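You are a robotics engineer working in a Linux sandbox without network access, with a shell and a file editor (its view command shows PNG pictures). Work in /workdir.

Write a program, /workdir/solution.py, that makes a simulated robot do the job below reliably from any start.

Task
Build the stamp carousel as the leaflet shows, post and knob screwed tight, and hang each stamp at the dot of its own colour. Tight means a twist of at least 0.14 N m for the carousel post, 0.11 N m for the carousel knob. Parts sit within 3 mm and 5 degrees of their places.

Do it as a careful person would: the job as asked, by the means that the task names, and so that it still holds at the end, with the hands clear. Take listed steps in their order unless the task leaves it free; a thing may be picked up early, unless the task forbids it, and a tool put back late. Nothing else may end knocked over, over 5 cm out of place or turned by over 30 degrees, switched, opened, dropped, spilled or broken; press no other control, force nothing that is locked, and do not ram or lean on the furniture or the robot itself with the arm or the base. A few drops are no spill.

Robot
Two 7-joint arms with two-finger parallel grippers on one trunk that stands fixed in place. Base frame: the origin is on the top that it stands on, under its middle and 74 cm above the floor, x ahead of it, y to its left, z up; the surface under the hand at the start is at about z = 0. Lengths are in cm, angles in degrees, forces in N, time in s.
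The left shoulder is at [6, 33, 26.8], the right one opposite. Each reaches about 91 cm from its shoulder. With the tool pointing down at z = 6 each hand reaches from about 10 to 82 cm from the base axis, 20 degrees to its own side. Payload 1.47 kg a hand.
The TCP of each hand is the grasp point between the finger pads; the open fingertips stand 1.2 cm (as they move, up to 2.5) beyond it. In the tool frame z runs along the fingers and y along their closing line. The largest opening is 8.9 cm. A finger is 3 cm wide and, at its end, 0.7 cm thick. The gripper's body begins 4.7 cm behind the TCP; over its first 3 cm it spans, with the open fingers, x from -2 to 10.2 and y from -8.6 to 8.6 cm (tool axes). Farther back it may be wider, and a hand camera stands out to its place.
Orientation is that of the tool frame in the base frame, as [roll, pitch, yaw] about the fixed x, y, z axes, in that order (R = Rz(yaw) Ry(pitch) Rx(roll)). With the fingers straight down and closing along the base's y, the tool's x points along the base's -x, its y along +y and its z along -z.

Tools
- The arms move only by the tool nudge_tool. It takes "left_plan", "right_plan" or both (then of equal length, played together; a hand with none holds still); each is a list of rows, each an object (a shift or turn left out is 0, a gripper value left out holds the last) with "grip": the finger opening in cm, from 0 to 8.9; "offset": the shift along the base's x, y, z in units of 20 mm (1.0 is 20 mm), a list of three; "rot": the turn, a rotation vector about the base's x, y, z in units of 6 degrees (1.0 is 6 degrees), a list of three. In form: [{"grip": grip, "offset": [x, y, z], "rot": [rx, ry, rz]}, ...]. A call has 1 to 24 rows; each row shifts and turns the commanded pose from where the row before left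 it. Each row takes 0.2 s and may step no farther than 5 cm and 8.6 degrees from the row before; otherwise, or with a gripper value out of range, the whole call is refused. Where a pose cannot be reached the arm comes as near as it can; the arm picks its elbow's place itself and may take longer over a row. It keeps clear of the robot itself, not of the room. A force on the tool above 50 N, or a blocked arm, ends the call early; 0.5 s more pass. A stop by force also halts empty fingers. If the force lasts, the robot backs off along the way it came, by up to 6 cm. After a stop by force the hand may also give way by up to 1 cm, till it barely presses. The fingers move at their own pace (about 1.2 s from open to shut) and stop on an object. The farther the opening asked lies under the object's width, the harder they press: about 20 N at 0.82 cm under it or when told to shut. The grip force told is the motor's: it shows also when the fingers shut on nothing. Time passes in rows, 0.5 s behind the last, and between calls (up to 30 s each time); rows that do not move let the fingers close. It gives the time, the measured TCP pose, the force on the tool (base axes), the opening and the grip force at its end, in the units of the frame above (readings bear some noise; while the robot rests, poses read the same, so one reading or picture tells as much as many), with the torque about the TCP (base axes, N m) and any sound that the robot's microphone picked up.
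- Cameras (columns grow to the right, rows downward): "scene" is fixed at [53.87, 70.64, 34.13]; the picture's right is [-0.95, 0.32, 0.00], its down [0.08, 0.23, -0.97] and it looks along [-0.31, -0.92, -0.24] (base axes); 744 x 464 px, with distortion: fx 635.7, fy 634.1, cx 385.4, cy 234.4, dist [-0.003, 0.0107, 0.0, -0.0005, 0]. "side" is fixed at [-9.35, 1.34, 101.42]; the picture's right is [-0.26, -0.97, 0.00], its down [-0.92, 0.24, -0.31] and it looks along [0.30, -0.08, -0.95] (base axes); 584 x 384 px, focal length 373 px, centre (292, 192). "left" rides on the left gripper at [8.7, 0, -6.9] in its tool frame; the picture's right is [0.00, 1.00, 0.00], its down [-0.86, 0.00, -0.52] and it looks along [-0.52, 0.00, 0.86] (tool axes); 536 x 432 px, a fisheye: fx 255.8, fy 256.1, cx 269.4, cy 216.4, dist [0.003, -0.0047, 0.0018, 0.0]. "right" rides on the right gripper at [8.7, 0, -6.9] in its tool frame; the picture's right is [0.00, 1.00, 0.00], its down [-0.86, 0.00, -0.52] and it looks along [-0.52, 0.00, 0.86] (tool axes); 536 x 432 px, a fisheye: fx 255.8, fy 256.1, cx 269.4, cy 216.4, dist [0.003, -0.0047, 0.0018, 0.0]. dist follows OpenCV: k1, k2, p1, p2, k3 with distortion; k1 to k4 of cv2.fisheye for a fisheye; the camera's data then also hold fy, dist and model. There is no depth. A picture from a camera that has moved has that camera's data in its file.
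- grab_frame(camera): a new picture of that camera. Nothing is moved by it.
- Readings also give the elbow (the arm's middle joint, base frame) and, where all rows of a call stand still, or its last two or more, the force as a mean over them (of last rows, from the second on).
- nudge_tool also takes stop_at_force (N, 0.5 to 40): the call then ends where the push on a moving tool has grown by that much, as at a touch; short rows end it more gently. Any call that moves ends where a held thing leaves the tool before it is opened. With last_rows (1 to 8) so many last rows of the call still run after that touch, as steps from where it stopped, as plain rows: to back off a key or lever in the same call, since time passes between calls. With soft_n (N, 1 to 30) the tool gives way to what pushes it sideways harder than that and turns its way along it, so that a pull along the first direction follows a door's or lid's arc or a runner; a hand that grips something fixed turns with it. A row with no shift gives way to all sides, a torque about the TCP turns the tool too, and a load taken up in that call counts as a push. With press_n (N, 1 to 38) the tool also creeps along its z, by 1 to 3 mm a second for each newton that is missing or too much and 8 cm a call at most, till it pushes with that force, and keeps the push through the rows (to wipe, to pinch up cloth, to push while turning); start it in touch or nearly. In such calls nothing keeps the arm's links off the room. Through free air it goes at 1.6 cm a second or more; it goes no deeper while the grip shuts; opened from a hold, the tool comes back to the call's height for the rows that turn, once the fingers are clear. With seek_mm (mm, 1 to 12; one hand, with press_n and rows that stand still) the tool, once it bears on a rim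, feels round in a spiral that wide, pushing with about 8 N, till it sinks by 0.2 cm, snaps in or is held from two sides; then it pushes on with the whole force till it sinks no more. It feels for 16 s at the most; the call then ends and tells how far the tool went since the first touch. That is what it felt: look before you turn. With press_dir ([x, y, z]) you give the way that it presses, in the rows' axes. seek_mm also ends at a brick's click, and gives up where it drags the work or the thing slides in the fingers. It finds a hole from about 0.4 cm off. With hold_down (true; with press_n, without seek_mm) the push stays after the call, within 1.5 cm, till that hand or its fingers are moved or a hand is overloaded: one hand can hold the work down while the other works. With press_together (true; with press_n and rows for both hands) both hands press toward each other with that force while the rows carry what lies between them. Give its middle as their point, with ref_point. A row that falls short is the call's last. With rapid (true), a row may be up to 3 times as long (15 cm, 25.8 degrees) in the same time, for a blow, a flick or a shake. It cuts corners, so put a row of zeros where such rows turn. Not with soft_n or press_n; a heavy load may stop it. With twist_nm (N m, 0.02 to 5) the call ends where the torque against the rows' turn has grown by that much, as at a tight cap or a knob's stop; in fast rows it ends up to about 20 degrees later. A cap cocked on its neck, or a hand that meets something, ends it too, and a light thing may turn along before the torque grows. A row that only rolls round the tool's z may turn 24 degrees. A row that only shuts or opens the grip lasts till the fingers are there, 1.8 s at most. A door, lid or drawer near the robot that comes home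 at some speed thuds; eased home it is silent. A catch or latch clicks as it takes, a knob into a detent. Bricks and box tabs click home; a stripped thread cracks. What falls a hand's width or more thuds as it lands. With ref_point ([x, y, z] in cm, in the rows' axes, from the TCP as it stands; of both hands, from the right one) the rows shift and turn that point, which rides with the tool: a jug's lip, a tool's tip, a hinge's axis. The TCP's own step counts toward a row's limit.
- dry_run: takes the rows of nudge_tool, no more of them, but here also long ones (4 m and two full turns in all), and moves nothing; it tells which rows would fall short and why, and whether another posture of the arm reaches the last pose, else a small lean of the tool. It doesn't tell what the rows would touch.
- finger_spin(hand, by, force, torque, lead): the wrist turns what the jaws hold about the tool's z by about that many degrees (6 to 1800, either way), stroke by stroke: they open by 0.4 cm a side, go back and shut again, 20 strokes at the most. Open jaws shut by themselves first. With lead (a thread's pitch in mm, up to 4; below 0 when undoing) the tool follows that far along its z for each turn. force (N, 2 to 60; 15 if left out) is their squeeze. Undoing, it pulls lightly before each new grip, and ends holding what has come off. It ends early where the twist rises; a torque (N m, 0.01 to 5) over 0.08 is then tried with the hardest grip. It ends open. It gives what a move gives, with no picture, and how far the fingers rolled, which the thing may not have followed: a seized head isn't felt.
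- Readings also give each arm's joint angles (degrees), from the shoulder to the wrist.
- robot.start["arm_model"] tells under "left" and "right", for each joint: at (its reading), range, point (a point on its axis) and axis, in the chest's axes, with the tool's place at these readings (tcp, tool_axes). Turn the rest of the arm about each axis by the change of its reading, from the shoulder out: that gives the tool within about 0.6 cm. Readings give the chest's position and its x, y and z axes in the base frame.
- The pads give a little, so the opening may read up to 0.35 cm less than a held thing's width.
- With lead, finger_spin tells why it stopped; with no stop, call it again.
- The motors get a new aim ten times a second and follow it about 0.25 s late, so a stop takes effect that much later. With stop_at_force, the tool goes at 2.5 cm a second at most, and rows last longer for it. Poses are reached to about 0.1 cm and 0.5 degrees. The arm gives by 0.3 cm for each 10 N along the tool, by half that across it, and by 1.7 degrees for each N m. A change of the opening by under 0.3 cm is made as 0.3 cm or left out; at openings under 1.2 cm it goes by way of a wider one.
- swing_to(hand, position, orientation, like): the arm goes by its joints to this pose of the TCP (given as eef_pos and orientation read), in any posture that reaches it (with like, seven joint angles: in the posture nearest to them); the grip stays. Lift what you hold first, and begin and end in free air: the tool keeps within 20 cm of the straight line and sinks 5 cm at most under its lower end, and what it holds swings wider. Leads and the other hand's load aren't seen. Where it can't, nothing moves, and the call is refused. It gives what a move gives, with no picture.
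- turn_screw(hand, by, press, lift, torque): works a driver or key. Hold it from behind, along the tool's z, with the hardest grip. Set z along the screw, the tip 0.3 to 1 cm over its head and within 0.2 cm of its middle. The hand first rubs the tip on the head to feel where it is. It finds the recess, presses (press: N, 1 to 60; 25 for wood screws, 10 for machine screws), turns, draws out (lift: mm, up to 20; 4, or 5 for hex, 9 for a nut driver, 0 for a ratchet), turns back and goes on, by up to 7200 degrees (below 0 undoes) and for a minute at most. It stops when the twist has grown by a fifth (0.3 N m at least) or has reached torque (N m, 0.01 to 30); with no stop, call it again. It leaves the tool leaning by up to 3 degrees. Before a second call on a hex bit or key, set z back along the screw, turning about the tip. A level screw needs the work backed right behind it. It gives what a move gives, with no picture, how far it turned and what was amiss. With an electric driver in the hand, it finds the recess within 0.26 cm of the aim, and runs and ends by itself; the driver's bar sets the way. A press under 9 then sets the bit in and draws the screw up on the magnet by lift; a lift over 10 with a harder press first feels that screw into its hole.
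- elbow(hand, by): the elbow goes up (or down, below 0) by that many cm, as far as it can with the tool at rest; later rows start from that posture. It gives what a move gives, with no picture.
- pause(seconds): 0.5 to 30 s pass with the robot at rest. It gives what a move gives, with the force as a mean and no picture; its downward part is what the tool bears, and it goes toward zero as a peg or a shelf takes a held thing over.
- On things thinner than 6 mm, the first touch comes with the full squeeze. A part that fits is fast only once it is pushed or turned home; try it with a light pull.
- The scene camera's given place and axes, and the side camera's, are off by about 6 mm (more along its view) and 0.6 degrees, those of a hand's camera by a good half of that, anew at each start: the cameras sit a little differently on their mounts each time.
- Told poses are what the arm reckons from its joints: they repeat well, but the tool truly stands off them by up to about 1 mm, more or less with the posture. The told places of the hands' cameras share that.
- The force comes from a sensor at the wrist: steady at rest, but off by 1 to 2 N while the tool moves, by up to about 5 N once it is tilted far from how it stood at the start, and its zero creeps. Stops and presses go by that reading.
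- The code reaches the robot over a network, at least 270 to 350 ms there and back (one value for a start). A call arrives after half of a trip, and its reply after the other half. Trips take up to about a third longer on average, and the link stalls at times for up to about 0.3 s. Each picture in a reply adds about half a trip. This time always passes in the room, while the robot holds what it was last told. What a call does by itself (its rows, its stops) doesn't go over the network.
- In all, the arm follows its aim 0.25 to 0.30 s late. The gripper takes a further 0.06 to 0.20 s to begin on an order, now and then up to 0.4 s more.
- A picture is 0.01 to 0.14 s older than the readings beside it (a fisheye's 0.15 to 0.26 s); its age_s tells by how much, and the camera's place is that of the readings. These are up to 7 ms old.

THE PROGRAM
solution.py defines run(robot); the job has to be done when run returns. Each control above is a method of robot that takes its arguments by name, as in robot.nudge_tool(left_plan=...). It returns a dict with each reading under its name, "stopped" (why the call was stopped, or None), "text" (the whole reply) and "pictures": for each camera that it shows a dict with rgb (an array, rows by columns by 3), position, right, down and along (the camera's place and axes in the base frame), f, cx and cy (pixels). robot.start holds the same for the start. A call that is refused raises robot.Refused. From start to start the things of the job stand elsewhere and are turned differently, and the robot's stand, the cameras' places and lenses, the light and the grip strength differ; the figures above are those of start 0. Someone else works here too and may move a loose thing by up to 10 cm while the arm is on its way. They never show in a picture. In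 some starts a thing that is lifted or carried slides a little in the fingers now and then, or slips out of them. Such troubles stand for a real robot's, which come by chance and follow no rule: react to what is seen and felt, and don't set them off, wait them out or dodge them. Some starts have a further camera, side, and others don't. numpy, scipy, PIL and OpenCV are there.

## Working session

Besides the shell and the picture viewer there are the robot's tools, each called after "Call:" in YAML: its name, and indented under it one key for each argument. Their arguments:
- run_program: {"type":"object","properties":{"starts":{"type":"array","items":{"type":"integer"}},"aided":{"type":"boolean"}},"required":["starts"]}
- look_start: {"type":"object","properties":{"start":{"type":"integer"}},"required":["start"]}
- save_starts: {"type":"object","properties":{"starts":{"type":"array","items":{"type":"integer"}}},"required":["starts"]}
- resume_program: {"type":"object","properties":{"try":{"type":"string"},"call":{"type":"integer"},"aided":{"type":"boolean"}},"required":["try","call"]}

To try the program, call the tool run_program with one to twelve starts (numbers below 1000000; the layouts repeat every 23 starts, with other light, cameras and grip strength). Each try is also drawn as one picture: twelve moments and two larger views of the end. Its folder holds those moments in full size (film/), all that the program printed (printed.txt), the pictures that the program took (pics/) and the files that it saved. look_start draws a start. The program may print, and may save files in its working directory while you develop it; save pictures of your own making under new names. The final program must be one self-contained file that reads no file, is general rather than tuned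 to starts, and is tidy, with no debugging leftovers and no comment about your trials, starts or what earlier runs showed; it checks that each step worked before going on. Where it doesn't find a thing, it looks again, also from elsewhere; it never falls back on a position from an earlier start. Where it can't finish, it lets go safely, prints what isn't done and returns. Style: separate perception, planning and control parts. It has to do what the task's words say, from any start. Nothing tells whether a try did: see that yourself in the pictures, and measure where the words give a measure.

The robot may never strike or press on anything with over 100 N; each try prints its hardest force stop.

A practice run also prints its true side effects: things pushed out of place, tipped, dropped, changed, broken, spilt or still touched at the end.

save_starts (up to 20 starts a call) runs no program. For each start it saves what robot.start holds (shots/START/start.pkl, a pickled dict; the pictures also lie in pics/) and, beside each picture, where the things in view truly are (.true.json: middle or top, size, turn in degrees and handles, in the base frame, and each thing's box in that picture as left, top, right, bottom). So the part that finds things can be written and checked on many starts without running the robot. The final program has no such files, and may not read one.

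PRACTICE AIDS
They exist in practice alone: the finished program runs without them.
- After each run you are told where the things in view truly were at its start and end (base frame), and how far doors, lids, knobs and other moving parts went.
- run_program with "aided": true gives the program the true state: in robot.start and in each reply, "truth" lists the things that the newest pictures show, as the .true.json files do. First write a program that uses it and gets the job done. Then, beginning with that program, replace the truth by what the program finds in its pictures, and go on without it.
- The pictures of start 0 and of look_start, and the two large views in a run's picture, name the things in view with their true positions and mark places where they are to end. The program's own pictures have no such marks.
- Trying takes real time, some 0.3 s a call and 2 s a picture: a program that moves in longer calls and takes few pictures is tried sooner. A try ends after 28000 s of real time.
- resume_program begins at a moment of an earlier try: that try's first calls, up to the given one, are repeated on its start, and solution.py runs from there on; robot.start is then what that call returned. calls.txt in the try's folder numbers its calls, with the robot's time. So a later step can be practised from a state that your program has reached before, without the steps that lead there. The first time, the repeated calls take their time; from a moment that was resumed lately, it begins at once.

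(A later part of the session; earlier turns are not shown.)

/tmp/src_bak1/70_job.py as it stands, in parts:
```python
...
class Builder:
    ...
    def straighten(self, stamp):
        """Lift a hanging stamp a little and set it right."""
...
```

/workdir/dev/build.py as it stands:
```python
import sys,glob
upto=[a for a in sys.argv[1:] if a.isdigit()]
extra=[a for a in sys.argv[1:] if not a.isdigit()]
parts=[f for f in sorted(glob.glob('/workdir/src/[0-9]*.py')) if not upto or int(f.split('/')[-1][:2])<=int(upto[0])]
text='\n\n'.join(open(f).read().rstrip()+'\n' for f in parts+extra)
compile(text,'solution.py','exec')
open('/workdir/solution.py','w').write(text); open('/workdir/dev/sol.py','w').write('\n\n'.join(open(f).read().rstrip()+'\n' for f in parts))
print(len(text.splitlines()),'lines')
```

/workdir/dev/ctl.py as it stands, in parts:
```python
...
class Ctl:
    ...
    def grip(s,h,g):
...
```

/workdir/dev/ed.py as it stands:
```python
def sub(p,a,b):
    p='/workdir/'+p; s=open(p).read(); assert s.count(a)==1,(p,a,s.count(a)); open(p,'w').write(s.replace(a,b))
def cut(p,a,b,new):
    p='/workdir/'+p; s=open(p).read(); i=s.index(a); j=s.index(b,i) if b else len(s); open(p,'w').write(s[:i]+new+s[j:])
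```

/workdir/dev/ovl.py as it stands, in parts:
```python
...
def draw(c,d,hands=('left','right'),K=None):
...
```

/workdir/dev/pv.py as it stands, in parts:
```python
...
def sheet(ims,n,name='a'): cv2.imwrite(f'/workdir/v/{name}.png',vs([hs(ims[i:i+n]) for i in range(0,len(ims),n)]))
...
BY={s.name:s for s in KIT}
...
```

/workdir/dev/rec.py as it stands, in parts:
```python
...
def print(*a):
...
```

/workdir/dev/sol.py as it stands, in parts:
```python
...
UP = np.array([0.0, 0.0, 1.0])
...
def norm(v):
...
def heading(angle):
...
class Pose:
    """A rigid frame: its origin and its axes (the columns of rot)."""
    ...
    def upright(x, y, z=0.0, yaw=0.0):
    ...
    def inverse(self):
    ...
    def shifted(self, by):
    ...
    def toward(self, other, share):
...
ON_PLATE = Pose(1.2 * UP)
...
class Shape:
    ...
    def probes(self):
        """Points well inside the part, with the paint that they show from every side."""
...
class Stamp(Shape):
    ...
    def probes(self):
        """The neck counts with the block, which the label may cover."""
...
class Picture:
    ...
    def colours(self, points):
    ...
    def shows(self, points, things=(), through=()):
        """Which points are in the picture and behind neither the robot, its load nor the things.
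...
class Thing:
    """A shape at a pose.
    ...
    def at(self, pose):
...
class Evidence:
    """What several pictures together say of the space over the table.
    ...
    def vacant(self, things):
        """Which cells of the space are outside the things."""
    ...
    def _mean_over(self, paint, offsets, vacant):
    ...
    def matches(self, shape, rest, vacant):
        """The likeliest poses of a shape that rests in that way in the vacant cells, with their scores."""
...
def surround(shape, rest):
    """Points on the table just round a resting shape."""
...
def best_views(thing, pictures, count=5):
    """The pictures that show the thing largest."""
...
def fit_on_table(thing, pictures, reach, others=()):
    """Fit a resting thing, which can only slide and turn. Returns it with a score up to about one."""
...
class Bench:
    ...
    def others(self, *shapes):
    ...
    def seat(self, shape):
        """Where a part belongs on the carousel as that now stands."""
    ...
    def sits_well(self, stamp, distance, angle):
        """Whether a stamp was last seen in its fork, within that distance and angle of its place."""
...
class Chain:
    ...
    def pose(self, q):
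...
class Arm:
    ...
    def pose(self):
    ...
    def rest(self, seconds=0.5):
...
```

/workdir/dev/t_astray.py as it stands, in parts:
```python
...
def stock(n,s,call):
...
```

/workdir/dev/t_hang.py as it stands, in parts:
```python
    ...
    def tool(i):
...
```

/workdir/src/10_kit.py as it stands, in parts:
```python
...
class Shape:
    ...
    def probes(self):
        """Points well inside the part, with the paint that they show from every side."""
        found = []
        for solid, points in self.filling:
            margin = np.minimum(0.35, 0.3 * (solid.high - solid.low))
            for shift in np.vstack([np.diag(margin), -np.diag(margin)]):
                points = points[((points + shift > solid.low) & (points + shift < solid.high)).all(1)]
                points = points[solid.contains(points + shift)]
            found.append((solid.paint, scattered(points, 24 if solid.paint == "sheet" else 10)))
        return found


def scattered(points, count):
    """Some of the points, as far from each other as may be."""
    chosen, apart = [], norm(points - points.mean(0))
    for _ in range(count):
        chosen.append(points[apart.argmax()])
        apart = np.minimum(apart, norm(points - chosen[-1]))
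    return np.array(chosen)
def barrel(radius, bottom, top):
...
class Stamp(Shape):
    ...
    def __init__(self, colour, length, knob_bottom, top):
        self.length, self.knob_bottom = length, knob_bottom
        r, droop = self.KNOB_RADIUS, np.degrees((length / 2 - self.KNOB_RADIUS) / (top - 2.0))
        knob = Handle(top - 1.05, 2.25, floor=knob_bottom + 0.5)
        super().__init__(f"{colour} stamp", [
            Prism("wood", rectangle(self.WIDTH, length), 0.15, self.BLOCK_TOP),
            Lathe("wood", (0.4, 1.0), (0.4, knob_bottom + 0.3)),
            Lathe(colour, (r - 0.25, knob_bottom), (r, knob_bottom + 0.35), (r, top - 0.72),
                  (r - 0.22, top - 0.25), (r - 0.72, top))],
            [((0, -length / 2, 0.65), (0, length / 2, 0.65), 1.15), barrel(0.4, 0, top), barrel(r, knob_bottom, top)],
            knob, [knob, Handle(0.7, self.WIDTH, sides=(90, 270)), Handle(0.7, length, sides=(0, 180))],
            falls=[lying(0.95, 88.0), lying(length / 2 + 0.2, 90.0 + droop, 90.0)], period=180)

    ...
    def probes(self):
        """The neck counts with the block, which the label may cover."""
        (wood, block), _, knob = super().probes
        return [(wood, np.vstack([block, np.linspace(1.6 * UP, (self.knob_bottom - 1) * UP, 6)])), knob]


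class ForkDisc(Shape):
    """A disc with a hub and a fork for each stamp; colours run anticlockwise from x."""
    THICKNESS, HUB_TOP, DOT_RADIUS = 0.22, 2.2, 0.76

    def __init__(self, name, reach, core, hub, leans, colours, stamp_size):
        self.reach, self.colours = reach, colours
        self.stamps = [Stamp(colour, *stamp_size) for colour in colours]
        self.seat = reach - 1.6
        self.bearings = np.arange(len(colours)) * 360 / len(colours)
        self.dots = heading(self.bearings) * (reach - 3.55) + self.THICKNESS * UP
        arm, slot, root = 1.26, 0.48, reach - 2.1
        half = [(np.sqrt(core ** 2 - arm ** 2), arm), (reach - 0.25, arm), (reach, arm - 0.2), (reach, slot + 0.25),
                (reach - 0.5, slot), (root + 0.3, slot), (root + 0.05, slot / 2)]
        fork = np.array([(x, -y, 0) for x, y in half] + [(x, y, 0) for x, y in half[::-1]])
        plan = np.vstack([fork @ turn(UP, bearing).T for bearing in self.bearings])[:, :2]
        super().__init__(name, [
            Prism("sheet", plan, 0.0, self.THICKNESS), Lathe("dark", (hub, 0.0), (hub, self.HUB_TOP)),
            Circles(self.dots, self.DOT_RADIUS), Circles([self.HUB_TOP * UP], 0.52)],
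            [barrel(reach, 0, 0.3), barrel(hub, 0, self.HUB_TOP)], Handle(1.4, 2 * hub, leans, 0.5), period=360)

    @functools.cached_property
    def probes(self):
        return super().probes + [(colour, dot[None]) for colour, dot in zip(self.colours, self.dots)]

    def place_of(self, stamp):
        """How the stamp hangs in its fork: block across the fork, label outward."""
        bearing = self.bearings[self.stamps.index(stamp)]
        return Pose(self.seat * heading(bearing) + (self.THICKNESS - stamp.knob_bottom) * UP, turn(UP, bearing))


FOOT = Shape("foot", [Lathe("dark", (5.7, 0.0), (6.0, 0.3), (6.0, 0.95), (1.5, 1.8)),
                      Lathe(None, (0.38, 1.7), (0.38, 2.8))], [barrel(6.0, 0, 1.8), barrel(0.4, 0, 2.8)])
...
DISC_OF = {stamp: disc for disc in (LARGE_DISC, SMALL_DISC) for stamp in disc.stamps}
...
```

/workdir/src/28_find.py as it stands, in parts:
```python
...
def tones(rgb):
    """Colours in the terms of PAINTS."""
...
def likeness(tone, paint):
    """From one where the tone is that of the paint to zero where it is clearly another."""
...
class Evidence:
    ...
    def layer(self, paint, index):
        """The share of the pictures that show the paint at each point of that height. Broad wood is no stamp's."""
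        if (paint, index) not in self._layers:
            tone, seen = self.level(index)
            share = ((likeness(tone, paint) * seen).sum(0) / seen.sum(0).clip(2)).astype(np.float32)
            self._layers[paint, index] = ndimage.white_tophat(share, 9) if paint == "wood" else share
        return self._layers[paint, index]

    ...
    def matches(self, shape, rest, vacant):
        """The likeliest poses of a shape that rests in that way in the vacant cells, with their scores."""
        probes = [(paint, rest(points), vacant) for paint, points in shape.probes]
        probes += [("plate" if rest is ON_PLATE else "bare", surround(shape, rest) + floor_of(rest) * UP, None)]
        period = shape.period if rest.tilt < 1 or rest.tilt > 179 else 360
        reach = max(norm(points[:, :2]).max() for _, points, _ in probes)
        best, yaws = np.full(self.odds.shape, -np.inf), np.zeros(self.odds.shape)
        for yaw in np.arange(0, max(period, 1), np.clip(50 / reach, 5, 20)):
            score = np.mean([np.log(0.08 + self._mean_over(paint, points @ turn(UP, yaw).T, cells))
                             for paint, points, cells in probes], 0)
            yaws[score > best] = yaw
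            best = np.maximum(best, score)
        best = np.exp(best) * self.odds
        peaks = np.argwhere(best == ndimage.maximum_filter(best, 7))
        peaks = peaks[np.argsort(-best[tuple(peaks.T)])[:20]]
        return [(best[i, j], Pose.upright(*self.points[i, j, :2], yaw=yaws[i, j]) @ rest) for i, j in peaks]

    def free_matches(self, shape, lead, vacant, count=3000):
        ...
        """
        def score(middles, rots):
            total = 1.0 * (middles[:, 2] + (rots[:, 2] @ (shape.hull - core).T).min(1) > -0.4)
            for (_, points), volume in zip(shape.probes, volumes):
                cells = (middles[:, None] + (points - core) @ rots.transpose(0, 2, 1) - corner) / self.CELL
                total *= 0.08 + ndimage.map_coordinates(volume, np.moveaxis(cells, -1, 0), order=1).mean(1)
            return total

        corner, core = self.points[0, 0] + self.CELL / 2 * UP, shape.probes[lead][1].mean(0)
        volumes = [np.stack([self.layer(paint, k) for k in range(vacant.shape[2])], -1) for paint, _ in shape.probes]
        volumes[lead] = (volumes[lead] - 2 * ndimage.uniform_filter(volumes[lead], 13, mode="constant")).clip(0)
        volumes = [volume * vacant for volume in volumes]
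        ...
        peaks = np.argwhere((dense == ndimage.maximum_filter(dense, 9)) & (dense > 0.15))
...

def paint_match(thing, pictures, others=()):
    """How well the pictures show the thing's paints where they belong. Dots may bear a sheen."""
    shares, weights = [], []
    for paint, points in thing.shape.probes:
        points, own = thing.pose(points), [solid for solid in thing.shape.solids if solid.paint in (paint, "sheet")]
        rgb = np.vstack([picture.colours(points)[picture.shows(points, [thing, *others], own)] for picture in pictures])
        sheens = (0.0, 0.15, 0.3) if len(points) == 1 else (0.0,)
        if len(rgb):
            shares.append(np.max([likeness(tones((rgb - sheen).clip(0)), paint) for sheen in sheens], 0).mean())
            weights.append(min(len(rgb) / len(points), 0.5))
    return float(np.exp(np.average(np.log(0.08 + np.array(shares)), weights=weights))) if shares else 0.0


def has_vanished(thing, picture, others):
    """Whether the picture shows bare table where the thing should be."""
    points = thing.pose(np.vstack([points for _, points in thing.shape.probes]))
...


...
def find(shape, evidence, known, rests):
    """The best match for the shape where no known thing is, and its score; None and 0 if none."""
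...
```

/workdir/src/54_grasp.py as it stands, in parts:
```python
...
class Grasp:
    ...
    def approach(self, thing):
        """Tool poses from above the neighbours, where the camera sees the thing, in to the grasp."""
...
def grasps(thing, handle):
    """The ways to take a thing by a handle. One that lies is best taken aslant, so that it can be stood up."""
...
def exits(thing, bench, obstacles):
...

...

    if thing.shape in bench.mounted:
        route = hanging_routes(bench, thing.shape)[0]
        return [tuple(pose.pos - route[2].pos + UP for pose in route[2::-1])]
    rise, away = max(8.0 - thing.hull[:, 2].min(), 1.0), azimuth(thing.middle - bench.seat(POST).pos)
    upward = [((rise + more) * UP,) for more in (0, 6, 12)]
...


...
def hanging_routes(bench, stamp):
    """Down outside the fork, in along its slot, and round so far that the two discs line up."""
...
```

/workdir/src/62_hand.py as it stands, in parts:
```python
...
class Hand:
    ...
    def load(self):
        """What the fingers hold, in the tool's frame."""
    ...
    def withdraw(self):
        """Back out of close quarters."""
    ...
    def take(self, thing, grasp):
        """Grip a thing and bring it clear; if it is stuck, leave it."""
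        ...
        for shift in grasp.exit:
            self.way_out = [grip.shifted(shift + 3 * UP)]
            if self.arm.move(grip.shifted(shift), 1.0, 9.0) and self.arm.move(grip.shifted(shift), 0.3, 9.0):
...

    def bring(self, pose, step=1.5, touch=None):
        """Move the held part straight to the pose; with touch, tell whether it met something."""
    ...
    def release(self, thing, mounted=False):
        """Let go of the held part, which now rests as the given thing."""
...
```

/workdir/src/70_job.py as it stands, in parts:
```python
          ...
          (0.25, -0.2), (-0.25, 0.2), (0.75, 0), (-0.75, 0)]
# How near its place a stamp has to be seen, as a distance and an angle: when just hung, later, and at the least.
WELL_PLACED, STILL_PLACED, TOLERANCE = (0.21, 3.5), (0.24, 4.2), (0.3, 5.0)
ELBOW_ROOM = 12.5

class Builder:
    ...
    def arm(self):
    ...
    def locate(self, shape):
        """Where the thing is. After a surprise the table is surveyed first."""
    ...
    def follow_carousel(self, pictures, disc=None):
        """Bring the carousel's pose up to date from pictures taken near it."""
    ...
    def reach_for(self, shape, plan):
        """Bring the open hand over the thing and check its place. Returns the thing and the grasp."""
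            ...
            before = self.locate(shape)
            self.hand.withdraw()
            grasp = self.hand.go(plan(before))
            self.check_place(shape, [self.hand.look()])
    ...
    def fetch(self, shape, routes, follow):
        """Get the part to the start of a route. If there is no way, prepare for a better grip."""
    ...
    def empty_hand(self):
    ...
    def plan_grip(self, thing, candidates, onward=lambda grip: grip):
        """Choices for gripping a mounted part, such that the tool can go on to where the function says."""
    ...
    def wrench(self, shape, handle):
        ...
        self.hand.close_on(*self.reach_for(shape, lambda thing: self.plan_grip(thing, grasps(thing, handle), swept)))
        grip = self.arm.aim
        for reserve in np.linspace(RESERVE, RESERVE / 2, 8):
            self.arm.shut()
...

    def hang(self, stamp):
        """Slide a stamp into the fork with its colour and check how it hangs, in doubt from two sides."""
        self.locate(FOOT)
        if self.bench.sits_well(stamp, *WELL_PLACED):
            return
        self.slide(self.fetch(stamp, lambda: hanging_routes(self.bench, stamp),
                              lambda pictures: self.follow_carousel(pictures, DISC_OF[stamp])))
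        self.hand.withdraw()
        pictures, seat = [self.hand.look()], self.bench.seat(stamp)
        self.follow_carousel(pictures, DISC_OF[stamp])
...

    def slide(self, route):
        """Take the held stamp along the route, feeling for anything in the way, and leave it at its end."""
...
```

View /workdir/v/a.png

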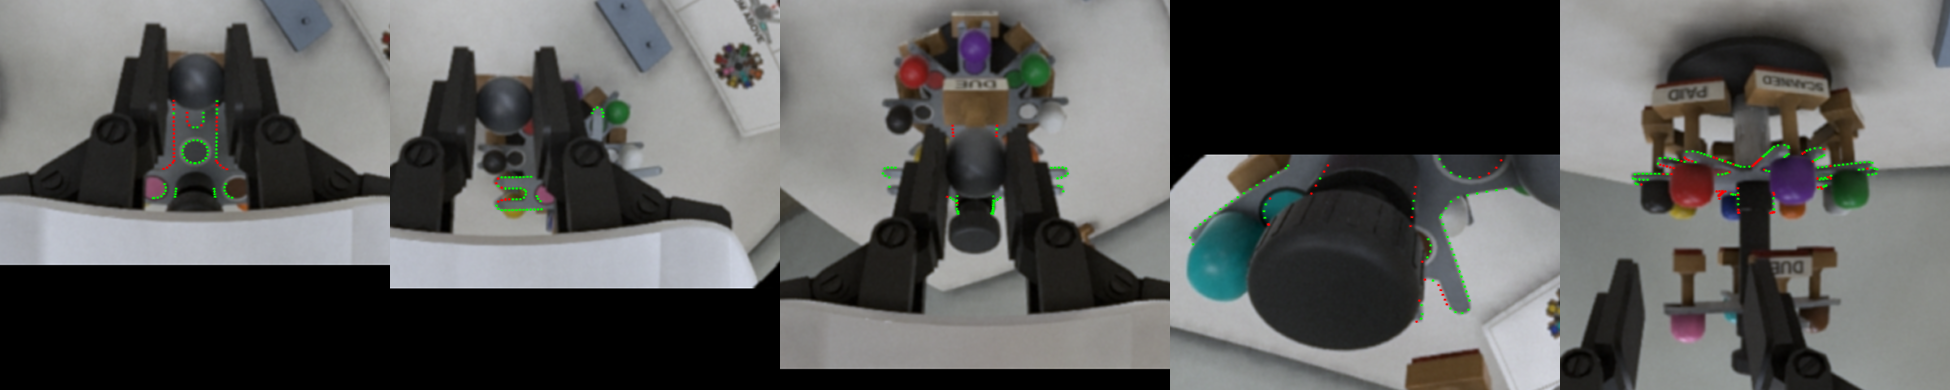

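```bash
cd /workdir/dev; cat > e.py <<'E'
from ed import *
cut('src/28_find.py','def paint_match','def has_vanished','''def paint_match(thing, pictures, others=()):
    """How well the pictures show the thing's paints where they belong. Dots may bear a sheen; a near hand shades."""
    shares, weights = [], []
    shaded = any(norm(picture.tool.pos - thing.middle) < 16 for picture in pictures)
    for paint, points in thing.shape.probes:
        points, own = thing.pose(points), [solid for solid in thing.shape.solids if solid.paint in (paint, "sheet")]
        rgb = np.vstack([picture.colours(points)[picture.shows(points, [thing, *others], own)] for picture in pictures])
        readings = [rgb] + shaded * [1.6 * rgb] + (len(points) == 1) * [(rgb - 0.15).clip(0), (rgb - 0.3).clip(0)]
        if len(rgb):
            shares.append(likeness(tones(np.array(readings)), paint).max(0).mean())
            weights.append(min(len(rgb) / len(points), 0.5))
    return float(np.exp(np.average(np.log(0.08 + np.array(shares)), weights=weights))) if shares else 0.0


''')
sub('src/10_kit.py','''            [((0, -length / 2, 0.65), (0, length / 2, 0.65), 1.15), barrel(0.4, 0, top), barrel(r, knob_bottom, top)],
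''','''            [*(((x, -length / 2, 0.65), (x, length / 2, 0.65), 0.82) for x in (-0.42, 0.42)),
             barrel(0.4, 0, top), barrel(r, knob_bottom, top)],
''')
sub('src/54_grasp.py','''        route = hanging_routes(bench, thing.shape)[0]
        return [tuple(pose.pos - route[2].pos + UP for pose in route[2::-1])]
''','''        seat = bench.seat(thing.shape)
        outward = (2.35 - seat.inverse()(thing.hull)[:, 0].min()) * heading(seat.yaw)
        return [(UP, UP + outward, 5 * UP + outward)]
''')
sub('src/62_hand.py','''        grip = self.arm.aim
        self.bench.forget''','''        grip, back = self.arm.aim, self.arm.aim.toward(self.way_out[0], 0.5)
        self.bench.forget''')
sub('src/62_hand.py','self.way_out = [grip.shifted(shift + 3 * UP)]','self.way_out = [back.shifted(shift)]')
cut('src/70_job.py','    def hang(self','        self.hand.withdraw()\n        pictures, seat','''    def hang(self, stamp):
        """Slide a stamp into the fork with its colour, or set it right there, and check how it hangs."""
        self.locate(FOOT)
        if self.bench.sits_well(stamp, *WELL_PLACED):
            return
        if not (self.bench.sits_well(stamp, *IN_FORK) and self.straighten(stamp)):
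            self.slide(self.fetch(stamp, lambda: hanging_routes(self.bench, stamp),
                                  lambda pictures: self.follow_carousel(pictures, DISC_OF[stamp])))
''')
sub('src/70_job.py','''    def slide(self, route):''','''    def straighten(self, stamp):
        """Lift a stamp just off its fork and set it down right. Tells whether the hand had a way to."""
        def place():
            return hanging_routes(self.bench, stamp)[0][-1]

        def plan(thing):
            motion = place().shifted(lift) @ thing.pose.inverse()
            for handle in thing.handles:
                yield from self.plan_grip(thing, grasps(thing, handle), lambda grip: motion @ grip)

        hand, lift = self.hand, 0.4 * UP
        self.empty_hand()
        try:
            thing, grasp = self.reach_for(stamp, plan)
        except NoWay:
            return False
        hand.take(thing, replace(grasp, exit=(lift,)))
        hand.way_out = grasp.approach(thing)[:1]
        hand.bring(place().shifted(lift), 0.2, 3.5)
        hand.bring(place(), 0.1, 3.5)
        hand.release(hand.load.at(place()), mounted=True)
        return True

    def slide(self, route):''')
sub('src/70_job.py','''# How near its place a stamp has to be seen, as a distance and an angle: when just hung, later, and at the least.
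WELL_PLACED, STILL_PLACED, TOLERANCE = (0.21, 3.5), (0.24, 4.2), (0.3, 5.0)
''','''# How near its place a stamp has to be seen, as a distance and an angle: when just hung, later, at the least,
# and to be set right without taking it out.
WELL_PLACED, STILL_PLACED, TOLERANCE, IN_FORK = (0.21, 3.5), (0.24, 4.2), (0.3, 5.0), (1.5, 60.0)
''')
E
python3 e.py; sleep 200; cat /tmp/bash_jobs.1000/9343be2fdf90/stdout; ps aux | grep t_lying | head -3
```

```text
2540 lines
34
31 12 1070 pink stamp [31.9, -31.7, 23.3] 45 -> NONE 52s
31 4 402 green stamp [38.2, 8.6, 1.1] 88 -> 0.17 tilt 88 score 0.48 53s
32 11 892 yellow stamp [19.6, -33.2, 1.4] 96 -> 0.11 tilt 98 score 0.57 53s
32 11 892 green stamp [38.6, -17.0, 2.1] 67 -> 0.21 tilt 67 score 0.65 54s
32 11 892 red stamp [12.4, -22.8, 1.1] 88 -> 0.05 tilt 88 score 0.70 34s
32 15 278 purple stamp [43.8, -41.3, 2.2] 85 -> 0.06 tilt 87 score 0.62 52s
32 15 545 purple stamp [38.0, -33.5, 1.6] 100 -> 0.12 tilt 101 score 0.66 33s
32 17 447 black stamp [22.8, -11.9, 1.6] 100 -> 0.08 tilt 101 score 0.55 35s
32 17 447 red stamp [25.6, -11.6, 1.6] 101 -> 0.17 tilt 102 score 0.56 58s
32 17 528 green stamp [32.4, -38.8, 22.4] 21 -> NONE 58s
32 17 1012 red stamp [25.1, -12.9, 1.1] 88 -> 0.21 tilt 88 score 0.67 35s
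34 25 618 pink stamp [29.3, -24.9, 23.2] 45 -> NONE 54s
34 27 587 brown stamp [41.7, -43.4, 1.1] 88 -> 0.15 tilt 88 score 0.65 31s
34 41 496 blue stamp [36.0, 17.2, 1.6] 100 -> 0.14 tilt 101 score 0.60 33s
35 38 552 grey stamp [39.0, -40.0, 1.1] 88 -> 0.22 tilt 88 score 0.44 53s
35 41 244 white stamp [15.7, -24.3, 1.6] 100 -> 0.08 tilt 101 score 0.50 56s
35 44 414 blue stamp [43.5, -57.5, 1.2] 90 -> 0.16 tilt 88 score 0.65 33s
31 12 236 purple stamp [28.1, -35.8, 1.1] 88 -> 0.07 tilt 88 score 0.49 55s
31 4 344 green stamp [39.5, -46.9, 1.1] 88 -> 0.16 tilt 88 score 0.66 34s
32 11 504 blue stamp [42.5, -41.8, 1.6] 100 -> 0.05 tilt 101 score 0.53 53s
32 11 892 white stamp [38.8, -18.1, 1.6] 100 -> NONE 53s
32 11 892 purple stamp [23.6, -20.1, 1.1] 88 -> 0.06 tilt 88 score 0.69 32s
32 11 1283 yellow stamp [18.4, -34.0, 1.6] 100 -> 0.04 tilt 101 score 0.55 58s
32 15 545 blue stamp [18.6, -61.0, 1.6] 100 -> 0.08 tilt 101 score 0.57 33s
32 15 829 red stamp [20.1, -43.3, 1.1] 88 -> 0.08 tilt 88 score 0.54 53s
32 17 447 white stamp [30.5, -38.1, 22.6] 37 -> NONE 59s
32 17 528 yellow stamp [39.9, -18.9, 1.1] 88 -> 0.10 tilt 88 score 0.69 38s
32 17 577 green stamp [26.4, 9.5, 1.1] 88 -> 0.13 tilt 88 score 0.60 34s
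32 22 289 white stamp [35.3, -25.5, 1.1] 88 -> 0.16 tilt 88 score 0.49 57s
34 25 655 pink stamp [32.0, -20.8, 23.1] 42 -> NONE 56s
34 41 256 blue stamp [30.1, -12.3, 1.6] 100 -> 0.14 tilt 101 score 0.63 34s
35 30 655 brown stamp [28.3, -49.2, 1.1] 88 -> 0.14 tilt 88 score 0.68 32s
35 38 1108 pink stamp [29.2, -39.3, 1.1] 88 -> 0.34 tilt 95 score 0.45 54s
35 41 341 white stamp [30.1, 10.2, 1.6] 100 -> NONE 51s
agent     7016  0.0  0.0   4320  2644 ?        S    06:50   0:00 grep t_lying
```

```bash
cd /workdir; python3 dev/build.py dev/rec.py; cd dev; cat > t1.py <<'E'
from t_astray import *
ims=[]
for a,c,ys in (((35,41,341),(30.1,10.2),(65,245)),((32,11,892),(38.8,-18.1),range(0,360,20))):
    b,P=stock(*a); B=b.bench; sh=BY['white stamp']; ev=Evidence(P,B.room); known=B.others(sh); rest=sh.falls[1]; vac=ev.vacant(known)
    F=[]
    for y in ys:
        t=Thing(sh,Pose.upright(0,0,yaw=y)@rest); t=t.at(t.pose.shifted(((*c,0)-t.middle)*(1,1,0))); F.append(fit_on_table(t,best_views(t,P),.5,known))
    t,sc=max(F,key=lambda f:f[1]); print('true',t.middle,sc,t.support)
    i,j=np.unravel_index(norm((ev.points-t.pose.pos)[...,:2]).argmin(),ev.odds.shape); R=Pose(t.pose.pos*UP,t.pose.rot)
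    print([(p,ev._mean_over(p,R(q),vac)[i,j],ev._mean_over(p,R(q),None)[i,j]) for p,q in sh.probes],ev._mean_over('bare',surround(sh,rest)@(R.rot@rest.rot.T).T,None)[i,j])
    for sc,p in ev.matches(sh,rest,vac)[:8]: print('%.2f'%sc,Thing(sh,p).middle,end='; ')
    for paint,pts in sh.probes:
        for p in best_views(t,P)[:3]:
            T=tones(p.colours(t.pose(pts))); print(paint,T.mean(0),T.max(0),likeness(T,paint).round(1))
    ims+=[draw(p,[t],known,4,90,t.middle) for p in best_views(t,P)]
sheet(ims,5)
E
python3 t1.py
```

```text
2568 lines
true [30.2  10.11  1.57] 0.5320369453975029 0.5846718126545647
[('wood', np.float32(0.6594974), np.float32(0.6594974)), ('white', np.float32(0.7309364), np.float32(0.7309364))] 0.6340017
0.89 [ 8.17 15.26  1.57]; 0.88 [32.66 26.11  1.57]; 0.88 [24.08 20.65  1.57]; 0.87 [26.92 20.71  1.57]; 0.87 [30.43 26.42  1.57]; 0.87 [ 5.73 12.95  1.57]; 0.86 [9.91 7.45 1.57]; 0.86 [ 8.33 12.22  1.57]; wood [-0.38  0.25 -0.29] [-0.15  0.51 -0.21] [0.  0.6 0.  1.  1.  0.6 1.  1.  0.7 1.  1.  1.  1.  1.  1.  1. ]
wood [-0.63  0.41 -0.29] [-0.26  0.8  -0.17] [0. 1. 0. 0. 0. 1. 0. 0. 1. 0. 1. 1. 1. 1. 1. 1.]
wood [-0.38  0.2  -0.25] [-0.16  0.6  -0.06] [0.9 0.6 0.  1.  0.1 0.8 0.  1.  0.9 0.7 0.9 1.  1.  1.  1.  1. ]
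white [ 0.09 -0.01  0.02] [0.23 0.02 0.03] [1. 1. 1. 1. 1. 1. 1. 1. 1. 1.]
white [-0.01  0.   -0.  ] [0.19 0.07 0.02] [0.4 0.  1.  1.  1.  1.  1.  1.  1.  1. ]
white [ 0.01 -0.07  0.  ] [0.21 0.05 0.02] [0.  0.4 1.  1.  1.  0.  1.  0.  1.  1. ]
true [ 38.87 -18.08   1.57] 0.32733748566017695 0.5221358006801102
[('wood', np.float32(0.4026127), np.float32(0.4026127)), ('white', np.float32(0.48382816), np.float32(0.48382816))] 0.5190912
0.93 [32.71 -7.64  1.57]; 0.91 [ 35.62 -16.49   1.57]; 0.90 [ 15.61 -64.59   1.57]; 0.89 [ 26.31 -63.17   1.57]; 0.89 [ 26.04 -11.72   1.57]; 0.89 [ 38.75 -13.93   1.57]; 0.89 [35.57 -9.33  1.57]; 0.88 [34.33 -9.18  1.57]; wood [-0.44  0.2  -0.33] [-0.19  0.31 -0.29] [0.9 0.8 1.  1.  0.9 0.8 1.  0.9 0.8 1.  1.  1.  1.  1.  1.  1. ]
wood [-0.7   0.34 -0.31] [-0.26  0.71 -0.15] [0.  1.  0.  0.1 0.  1.  0.  0.  1.  0.  1.  1.  1.  1.  1.  1. ]
wood [-0.99  0.49 -0.33] [-0.32  0.83 -0.24] [0.  1.  0.  0.  0.  0.  0.  0.  0.3 0.  0.  1.  1.  1.  1.  0. ]
white [ 0.07 -0.02  0.02] [0.22 0.02 0.04] [1. 1. 1. 1. 1. 1. 1. 1. 1. 1.]
white [-0.04  0.02 -0.04] [0.19 0.17 0.04] [0. 0. 1. 1. 1. 1. 1. 1. 1. 1.]
white [-0.29 -0.15 -0.19] [0.13 0.21 0.04] [0. 0. 0. 0. 1. 1. 1. 0. 1. 1.]
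```

View /workdir/v/a.png

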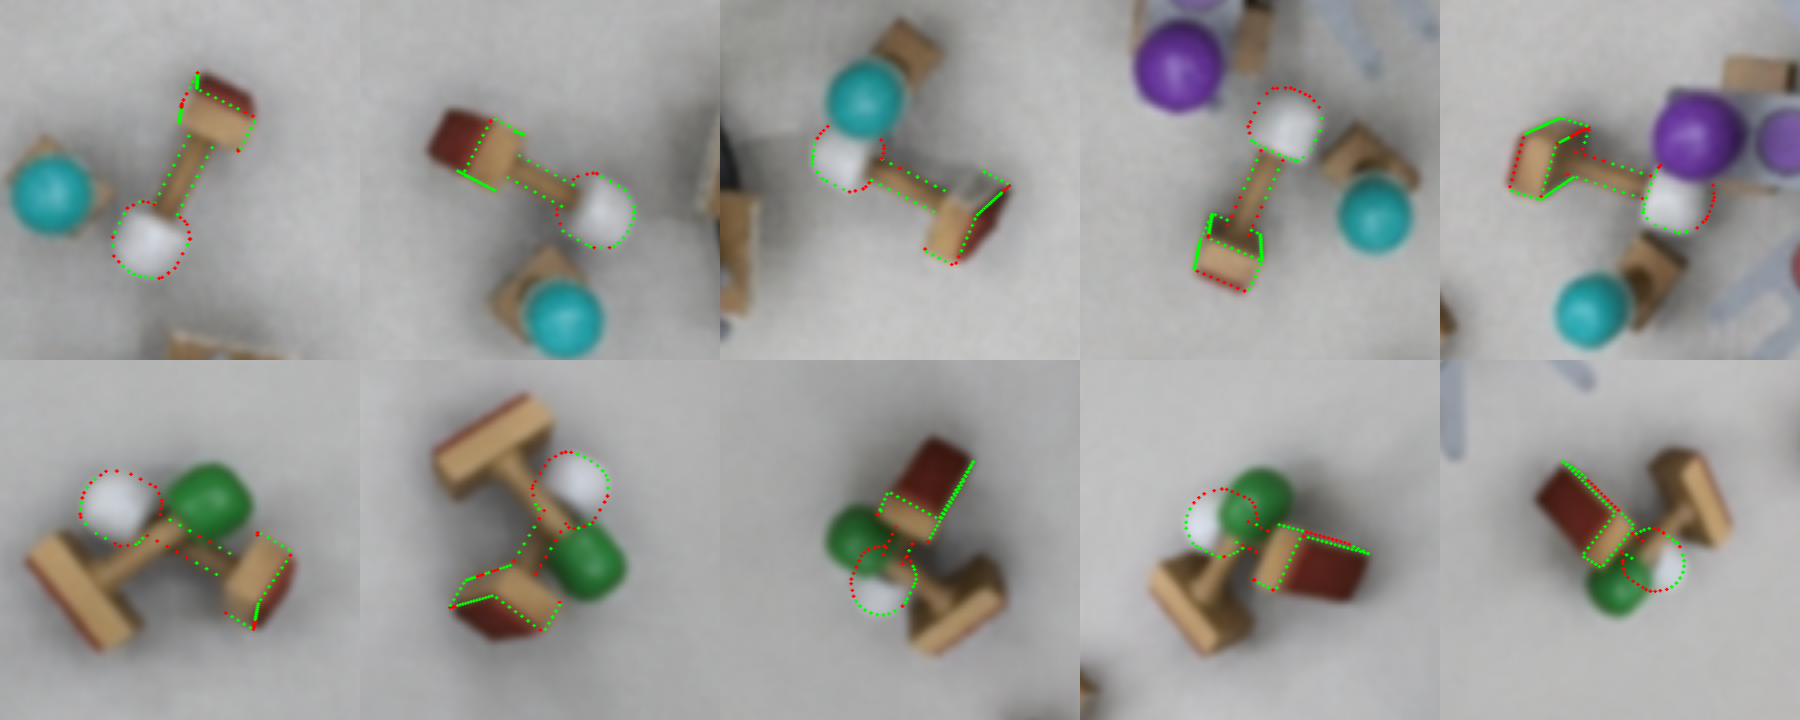

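```bash
cd /workdir/dev; cat > t1.py <<'E'
from t_astray import *
b,P=stock(35,41,341); B=b.bench; sh=BY['white stamp']; ev=Evidence(P,B.room); known=B.others(sh); rest=sh.falls[1]; vac=ev.vacant(known)
for sc,p in ev.matches(sh,rest,vac)[:3]:
    t=Thing(sh,p); i,j=np.unravel_index(norm((ev.points-t.pose.pos)[...,:2]).argmin(),ev.odds.shape); R=Pose(t.pose.pos*UP,t.pose.rot)
    print(sc,p.pos,[(p,ev._mean_over(p,R(q),vac)[i,j],ev._mean_over(p,R(q),None)[i,j]) for p,q in sh.probes],[(k.shape.name,k.pose.pos) for k in known if norm(k.middle-t.middle)<6])
print(sh.probes[0][1].T, vac.mean())
E
python3 t1.py; cat ../src/08_solids.py | sed -n 50,124p
```

```text
0.8881320961015009 [ 7.6  12.05  2.2 ] [('wood', np.float32(0.67354584), np.float32(0.67354584)), ('white', np.float32(0.987576), np.float32(0.987576))] [('yellow stamp', array([ 6.32, 14.64,  0.  ]))]
0.8848073990995619 [29.6  27.25  2.2 ] [('wood', np.float32(0.6817891), np.float32(0.82000554)), ('white', np.float32(1.0), np.float32(1.0))] [('red stamp', array([31.63, 27.4 ,  0.  ]))]
0.8843664228940776 [26.8  18.85  2.2 ] [('wood', np.float32(0.6766394), np.float32(0.82897997)), ('white', np.float32(0.9857143), np.float32(0.9857143))] [('black stamp', array([25.27, 20.74,  0.  ]))]
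[[-0.59  0.36  0.54 -0.6  -0.46  0.5   0.52  0.12 -0.04 -0.59  0.    0.    0.    0.    0.    0.  ]
 [-1.64  1.61 -1.1   1.01 -0.77  0.74 -0.43 -1.51  1.09  0.41  0.    0.    0.    0.    0.    0.  ]
 [ 0.53  0.83  0.54  0.6   0.79  0.89  0.65  0.89  0.92  0.74  1.6   1.99  2.38  2.77  3.16  3.55]] 0.9942242749731471
    def contains(self, points):
        r, z = self.profile.T
        return norm(points[..., :2]) < np.interp(points[..., 2], z + 1e-6 * np.arange(len(z)), r)

    def outline(self, eye):
        away, bearing = max(norm(eye[:2]), 1e-6), azimuth(eye)
        found = []
        for a, b, (nr, nz) in zip(self.profile, self.profile[1:], self.normals):
            cosine = (nr * a[0] + nz * (a[1] - eye[2])) / (nr * away + 1e-9)
            if abs(cosine) < 1:
                for angle in np.degrees(np.arccos(cosine)) * np.array([-1, 1]):
                    out, rz = heading(bearing + angle), spaced(a, b, 1.4 * EDGE_SPACING)
                    found.append((rz[:, :1] * out + rz[:, 1:] * UP, np.tile(nr * out + nz * UP, (len(rz), 1))))
        for (r, z), below, above in zip(self.profile[1:], self.normals, self.normals[1:]):
            if below[0] * above[1] > below[1] * above[0]:
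                out = heading(np.arange(0, 360, min(30, np.degrees(EDGE_SPACING / r))))
                points = r * out + z * UP
                faces = [n[0] * out + n[1] * UP for n in (below, above)]
                facing = [(face * (eye - points)).sum(1, keepdims=True) for face in faces]
                rim = (facing[0] * facing[1] < 0)[:, 0]
                normals = unit(faces[0] * abs(facing[1]) + faces[1] * abs(facing[0]))
                found.append((points[rim], normals[rim]))
        return tuple(np.vstack(column) for column in zip(*found))


class Prism(Solid):
    """An upright piece whose plan is a polygon, with its corners given anticlockwise."""
    GRAIN = 0.05

    def __init__(self, paint, corners, bottom, top):
        self.paint = paint
        self.corners = np.column_stack([corners, np.zeros(len(corners))])
        self.low, self.high = self.corners.min(0) + bottom * UP, self.corners.max(0) + top * UP
        cells = np.round((self.corners - self.low)[:, :2] / self.GRAIN).astype(np.int32)
        self._plan = cv2.fillPoly(np.zeros(cells.max(0)[::-1] + 2, np.uint8), [cells], 1) > 0
        following = np.roll(self.corners, -1, 0)
        self._ways = unit(following - self.corners)
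        edges = [spaced(a, b) for a, b in zip(self.corners, following)]
        self._points = np.vstack(edges)
        self._tangents = np.repeat(self._ways, [len(edge) for edge in edges], 0)

    def contains(self, points):
        cells = np.round((points - self.low)[..., :2] / self.GRAIN).astype(int)
        return self._plan[cells[..., 1], cells[..., 0]]

    def outline(self, eye):
        outward = np.cross(self._tangents, UP)
        front = (outward * (eye - self._points)).sum(1) > 0
        found = [(self._points[~front] + self.high[2] * UP, self._tangents[~front], outward[~front] + UP),
                 (self._points[front] + self.low[2] * UP, self._tangents[front], outward[front] - UP)]
        if self.high[2] - self.low[2] > 2 * EDGE_SPACING:
            found.append((self._points[front] + self.high[2] * UP, self._tangents[front], outward[front] - UP))
            sides = np.cross(self._ways, UP)
            for corner, before, after in zip(self.corners, np.roll(sides, 1, 0), sides):
                if (before @ (eye - corner)) * (after @ (eye - corner)) < 0:
                    points = spaced(corner + self.low[2] * UP, corner + self.high[2] * UP)
                    found.append((points, points * 0 + UP, points * 0 + before + after))
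        points, tangents, outward = (np.vstack(column) for column in zip(*found))
        return points, across(points, tangents, outward, eye)


class Circles(Solid):
    """Level circles on an upper face: dots and the mouths of holes."""

    def __init__(self, centres, radius):
        out = heading(np.arange(0, 360, min(30, np.degrees(EDGE_SPACING / radius))))
        self._points = np.vstack([np.add(centre, radius * out) for centre in centres]) + 0.02 * UP
        self._outward = np.tile(out, (len(centres), 1))

    def outline(self, eye):
        return self._points, across(self._points, np.cross(UP, self._outward), self._outward, eye)


def rectangle(length, width):
    return np.array([(-1, -1), (1, -1), (1, 1), (-1, 1)]) * (length / 2, width / 2)
```

```bash
cd /workdir/dev; cat > e.py <<'E'
from ed import *
sub('src/28_find.py','''        probes = [(paint, rest(points), vacant) for''','''        vacant = vacant if rest is ON_PLATE else np.logical_and.accumulate(vacant, 2)
        probes = [(paint, rest(points), vacant) for''')
sub('src/28_find.py','''        """The likeliest poses of a shape that rests in that way in the vacant cells, with their scores."""''','''        """The likeliest poses of a shape that rests in that way in and over vacant cells, with their scores."""''')
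sub('src/28_find.py','seen.sum(0).clip(2))','(seen.sum(0) + 1))')
E
python3 e.py; cd ..;python3 dev/build.py dev/rec.py; cd dev; cat > t1.py <<'E'
from t_astray import *
for a,c in (((35,41,341),(30.1,10.2,1.6)),((32,11,892),(38.8,-18.1,1.6)),((32,22,289),(35.3,-25.5,1.1)),((35,41,244),(15.7,-24.3,1.6)))[int(sys.argv[1])::2]:
    b,P=stock(*a); B=b.bench; sh=BY['white stamp']; ev=Evidence(P,B.room); known=B.others(sh); vac=ev.vacant(known); t0=time.time()
    M=sorted((m for r in sh.falls for m in ev.matches(sh,r,vac)),key=lambda m:-m[0])
    print(a,time.time()-t0,' '.join('%.2f/%.0f'%(sc,norm(Thing(sh,p).middle-c)) for sc,p in M[:24])); t0=time.time()
    t,sc=find(sh,ev,known,sh.falls); print(norm(t.middle-c),sc,time.time()-t0)
E
python3 t1.py 0 & python3 t1.py 1; wait
```

```text
2569 lines
(35, 41, 341) 2.6103999614715576 0.76/4 0.73/3 0.73/34 0.72/21 0.72/20 0.70/4 0.69/23 0.69/18 0.69/29 0.68/24 0.68/19 0.67/33 0.67/26 0.66/16 0.66/10 0.66/11 0.64/10 0.63/24 0.62/24 0.61/31 0.61/31 0.61/32 0.61/20 0.60/34
4.1360442764814245 0.22939361236027123 6.50978946685791
(32, 22, 289) 2.567617177963257 0.83/1 0.82/1 0.79/3 0.75/2 0.75/3 0.72/9 0.71/7 0.69/31 0.68/54 0.68/20 0.68/55 0.68/45 0.67/12 0.67/48 0.67/12 0.67/11 0.66/42 0.66/41 0.64/33 0.63/43 0.63/12 0.62/43 0.62/7 0.62/33
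0.15941610326060854 0.4853239924301008 6.5359461307525635
(32, 11, 892) 2.6211185455322266 0.81/4 0.79/3 0.79/5 0.75/50 0.72/3 0.71/46 0.70/39 0.70/9 0.69/46 0.69/19 0.69/21 0.69/44 0.69/3 0.69/9 0.69/28 0.68/11 0.68/10 0.66/21 0.66/27 0.66/16 0.66/29 0.65/13 0.65/27 0.64/49
3.302627262000995 0.22971592855384396 6.816561222076416
(35, 41, 244) 2.602154493331909 0.76/0 0.73/36 0.72/1 0.72/39 0.71/3 0.71/14 0.69/28 0.69/61 0.69/10 0.68/31 0.68/2 0.68/55 0.68/57 0.67/53 0.67/16 0.66/30 0.65/43 0.64/45 0.64/30 0.62/46 0.62/43 0.61/37 0.61/20 0.60/36
0.07529551658296403 0.49754897763834155 6.5788164138793945
```

```bash
cd /workdir/dev; cat > e.py <<'E'
from ed import *
cut('src/10_kit.py','        """The neck counts with the block','\n\nclass ForkDisc','''        """The neck counts by itself and also with the block, which the label may cover."""
        (wood, block), _, knob = super().probes
        neck = np.linspace(1.6 * UP, (self.knob_bottom - 0.8) * UP, 6)
        return [(wood, np.vstack([block, neck])), knob, (wood, neck[2:])]
''')
E
python3 e.py; cd ..;python3 dev/build.py dev/rec.py; cd dev; python3 t1.py 0 & python3 t1.py 1; wait;  python3 t_find.py 35/45 35/44 35/38 35/40 34/25 & python3 t_find.py 35/41 35/43 35/34 35/42 34/26; wait
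```

```text
2570 lines
(35, 41, 341) 2.6855239868164062 0.75/0 0.71/1 0.70/34 0.69/3 0.69/33 0.68/23 0.67/23 0.67/2 0.66/3 0.65/22 0.65/32 0.64/22 0.63/33 0.63/20 0.63/19 0.63/30 0.62/16 0.62/23 0.62/27 0.61/24 0.61/33 0.61/32 0.60/16 0.60/9
0.13975747578984862 0.5633592664792901 1.421630859375
(32, 22, 289) 3.197845697402954 0.86/1 0.85/1 0.77/2 0.73/9 0.68/10 0.68/31 0.66/42 0.65/10 0.65/59 0.65/9 0.65/56 0.65/20 0.64/57 0.63/9 0.63/45 0.62/48 0.61/12 0.61/1 0.60/41 0.59/36 0.58/12 0.58/33 0.58/58 0.57/57
0.15941610326060854 0.49895486345047535 6.317509174346924
(32, 11, 892) 2.690521240234375 0.83/3 0.81/4 0.79/3 0.78/4 0.77/3 0.72/51 0.70/51 0.69/50 0.68/24 0.68/50 0.68/22 0.65/24 0.65/39 0.65/50 0.65/29 0.64/51 0.64/9 0.64/35 0.64/46 0.62/27 0.62/12 0.61/46 0.61/21 0.61/49
3.356701060766943 0.22962702973018032 6.151517152786255
(35, 41, 244) 3.2678298950195312 0.79/0 0.75/1 0.70/14 0.68/55 0.68/16 0.67/38 0.65/38 0.65/39 0.65/38 0.64/9 0.64/57 0.64/30 0.64/32 0.63/52 0.62/61 0.62/38 0.62/60 0.62/63 0.61/2 0.61/53 0.61/14 0.61/44 0.61/8 0.59/16
0.07529551658296403 0.5173640081893518 5.01624870300293
35/41 73s orang 43 purpl 59
35/43 53s orang 55 white 59 green 60
35/34 136s post 59 blue  58 orang 42 white 57 yello 44 pink  40
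35/42 78s orang 58 pink  44
34/26 144s blue  54!!0.1,-180/0.0 orang 40 white 57 green 54 yello 58 pink  47
Still running in the background as job /tmp/bash_jobs.1000/7f3b6dd7344f (pid 7099).
```

```bash
kill -- -$(cat /tmp/bash_jobs.1000/7f3b6dd7344f/pid); cd /workdir/dev; cat > e.py <<'E'
from ed import *
cut('src/10_kit.py','        """The neck counts by itself','\n\nclass ForkDisc','''        """The neck counts with the block, which the label may cover."""
        (wood, block), _, knob = super().probes
        return [(wood, np.vstack([block, np.linspace(1.6 * UP, (self.knob_bottom - 1) * UP, 6)])), knob]

    @property
    def lying_probes(self):
        return self.probes + [("wood", np.linspace(2.3 * UP, (self.knob_bottom - 0.8) * UP, 4))]
''')
sub('src/10_kit.py','''        return found


def scattered''','''        return found

    @property
    def lying_probes(self):
        """The probes, with those that show only when the part lies."""
        return self.probes


def scattered''')
sub('src/28_find.py','for paint, points in shape.probes]\n        probes +=','for paint, points in (shape.lying_probes if rest.tilt else shape.probes)]\n        probes +=')
sub('src/28_find.py','in zip(shape.probes, volumes)','in zip(probes, volumes)')
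sub('src/28_find.py','''        corner, core = self.points[0, 0] + self.CELL / 2 * UP, shape.probes[lead][1].mean(0)
''','''        probes, corner = shape.lying_probes, self.points[0, 0] + self.CELL / 2 * UP
        core = probes[lead][1].mean(0)
''')
sub('src/28_find.py','for paint, _ in shape.probes]','for paint, _ in probes]')
E
python3 e.py; cd ..;python3 dev/build.py dev/rec.py; cd dev; python3 t_find.py 35/45 34/26 & python3 -m cProfile -s cumtime t_find.py 35/34 | head -40 | cut -c1-130; wait
```

```text
2579 lines
35/34 77s post 59 orang 58 white 55
         22088610 function calls (22071660 primitive calls) in 78.036 seconds

   Ordered by: cumulative time

   ncalls  tottime  percall  cumtime  percall filename:lineno(function)
    438/1    0.006    0.000   78.447   78.447 {built-in method builtins.exec}
        1    0.010    0.010   78.447   78.447 t_find.py:1(<module>)
        1    0.000    0.000   76.383   76.383 sol.py:1222(take_stock)
       21    0.003    0.000   64.347    3.064 sol.py:1048(find)
       19    0.001    0.000   61.742    3.250 sol.py:1253(_seek)
       90    0.006    0.000   46.028    0.511 sol.py:999(fit_on_table)
      205    0.186    0.001   45.220    0.221 sol.py:763(fit)
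     7795    1.799    0.000   38.499    0.005 sol.py:704(__init__)
    20450    4.706    0.000   36.220    0.002 sol.py:570(shows)
   374055    8.210    0.000   23.172    0.000 sol.py:122(hides)
89509/89159    0.064    0.000   16.859    0.000 {built-in method builtins.sorted}
      521    0.000    0.000   16.796    0.032 sol.py:1051(<genexpr>)
       25    0.145    0.006   16.795    0.672 sol.py:883(matches)
  1696488   16.426    0.000   16.426    0.000 {method 'reduce' of 'numpy.ufunc' objects}
     1974    1.272    0.001   16.245    0.008 sol.py:874(_mean_over)
    19628    0.117    0.000   14.927    0.001 sol.py:857(layer)
      144    0.019    0.000   13.712    0.095 sol.py:848(level)
     7795    0.080    0.000   11.581    0.001 sol.py:291(outline)
    30025    0.095    0.000   11.366    0.000 sol.py:292(<genexpr>)
    92248    2.585    0.000    7.952    0.000 sol.py:549(project)
    15225    2.796    0.000    7.795    0.001 sol.py:160(outline)
      410    4.216    0.010    5.737    0.014 sol.py:749(best_vote)
   330941    2.356    0.000    5.524    0.000 _linalg.py:2623(norm)
   249382    0.274    0.000    5.181    0.000 sol.py:31(norm)
   374607    0.162    0.000    4.959    0.000 {method 'min' of 'numpy.ndarray' objects}
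   375134    0.183    0.000    4.855    0.000 {method 'max' of 'numpy.ndarray' objects}
   374607    0.094    0.000    4.797    0.000 _methods.py:45(_amin)
        2    0.061    0.030    4.694    2.347 sol.py:792(calibrate)
   375134    0.112    0.000    4.672    0.000 _methods.py:41(_amax)
     1980    0.178    0.000    4.378    0.002 sol.py:742(sensitivity)
   905623    3.866    0.000    4.079    0.000 sol.py:78(__call__)
      644    2.354    0.004    3.601    0.006 sol.py:827(likeness)
     6610    0.866    0.000    3.424    0.001 sol.py:201(outline)
      253    0.026    0.000    3.334    0.013 sol.py:954(paint_match)
35/45 44s white 66!!0.1,180/0.0 teal  68!!0.1,-180/0.0
34/26 61s blue  55!!0.1,-180/0.0 white 55 red s 68!!0.1,-180/0.0
```

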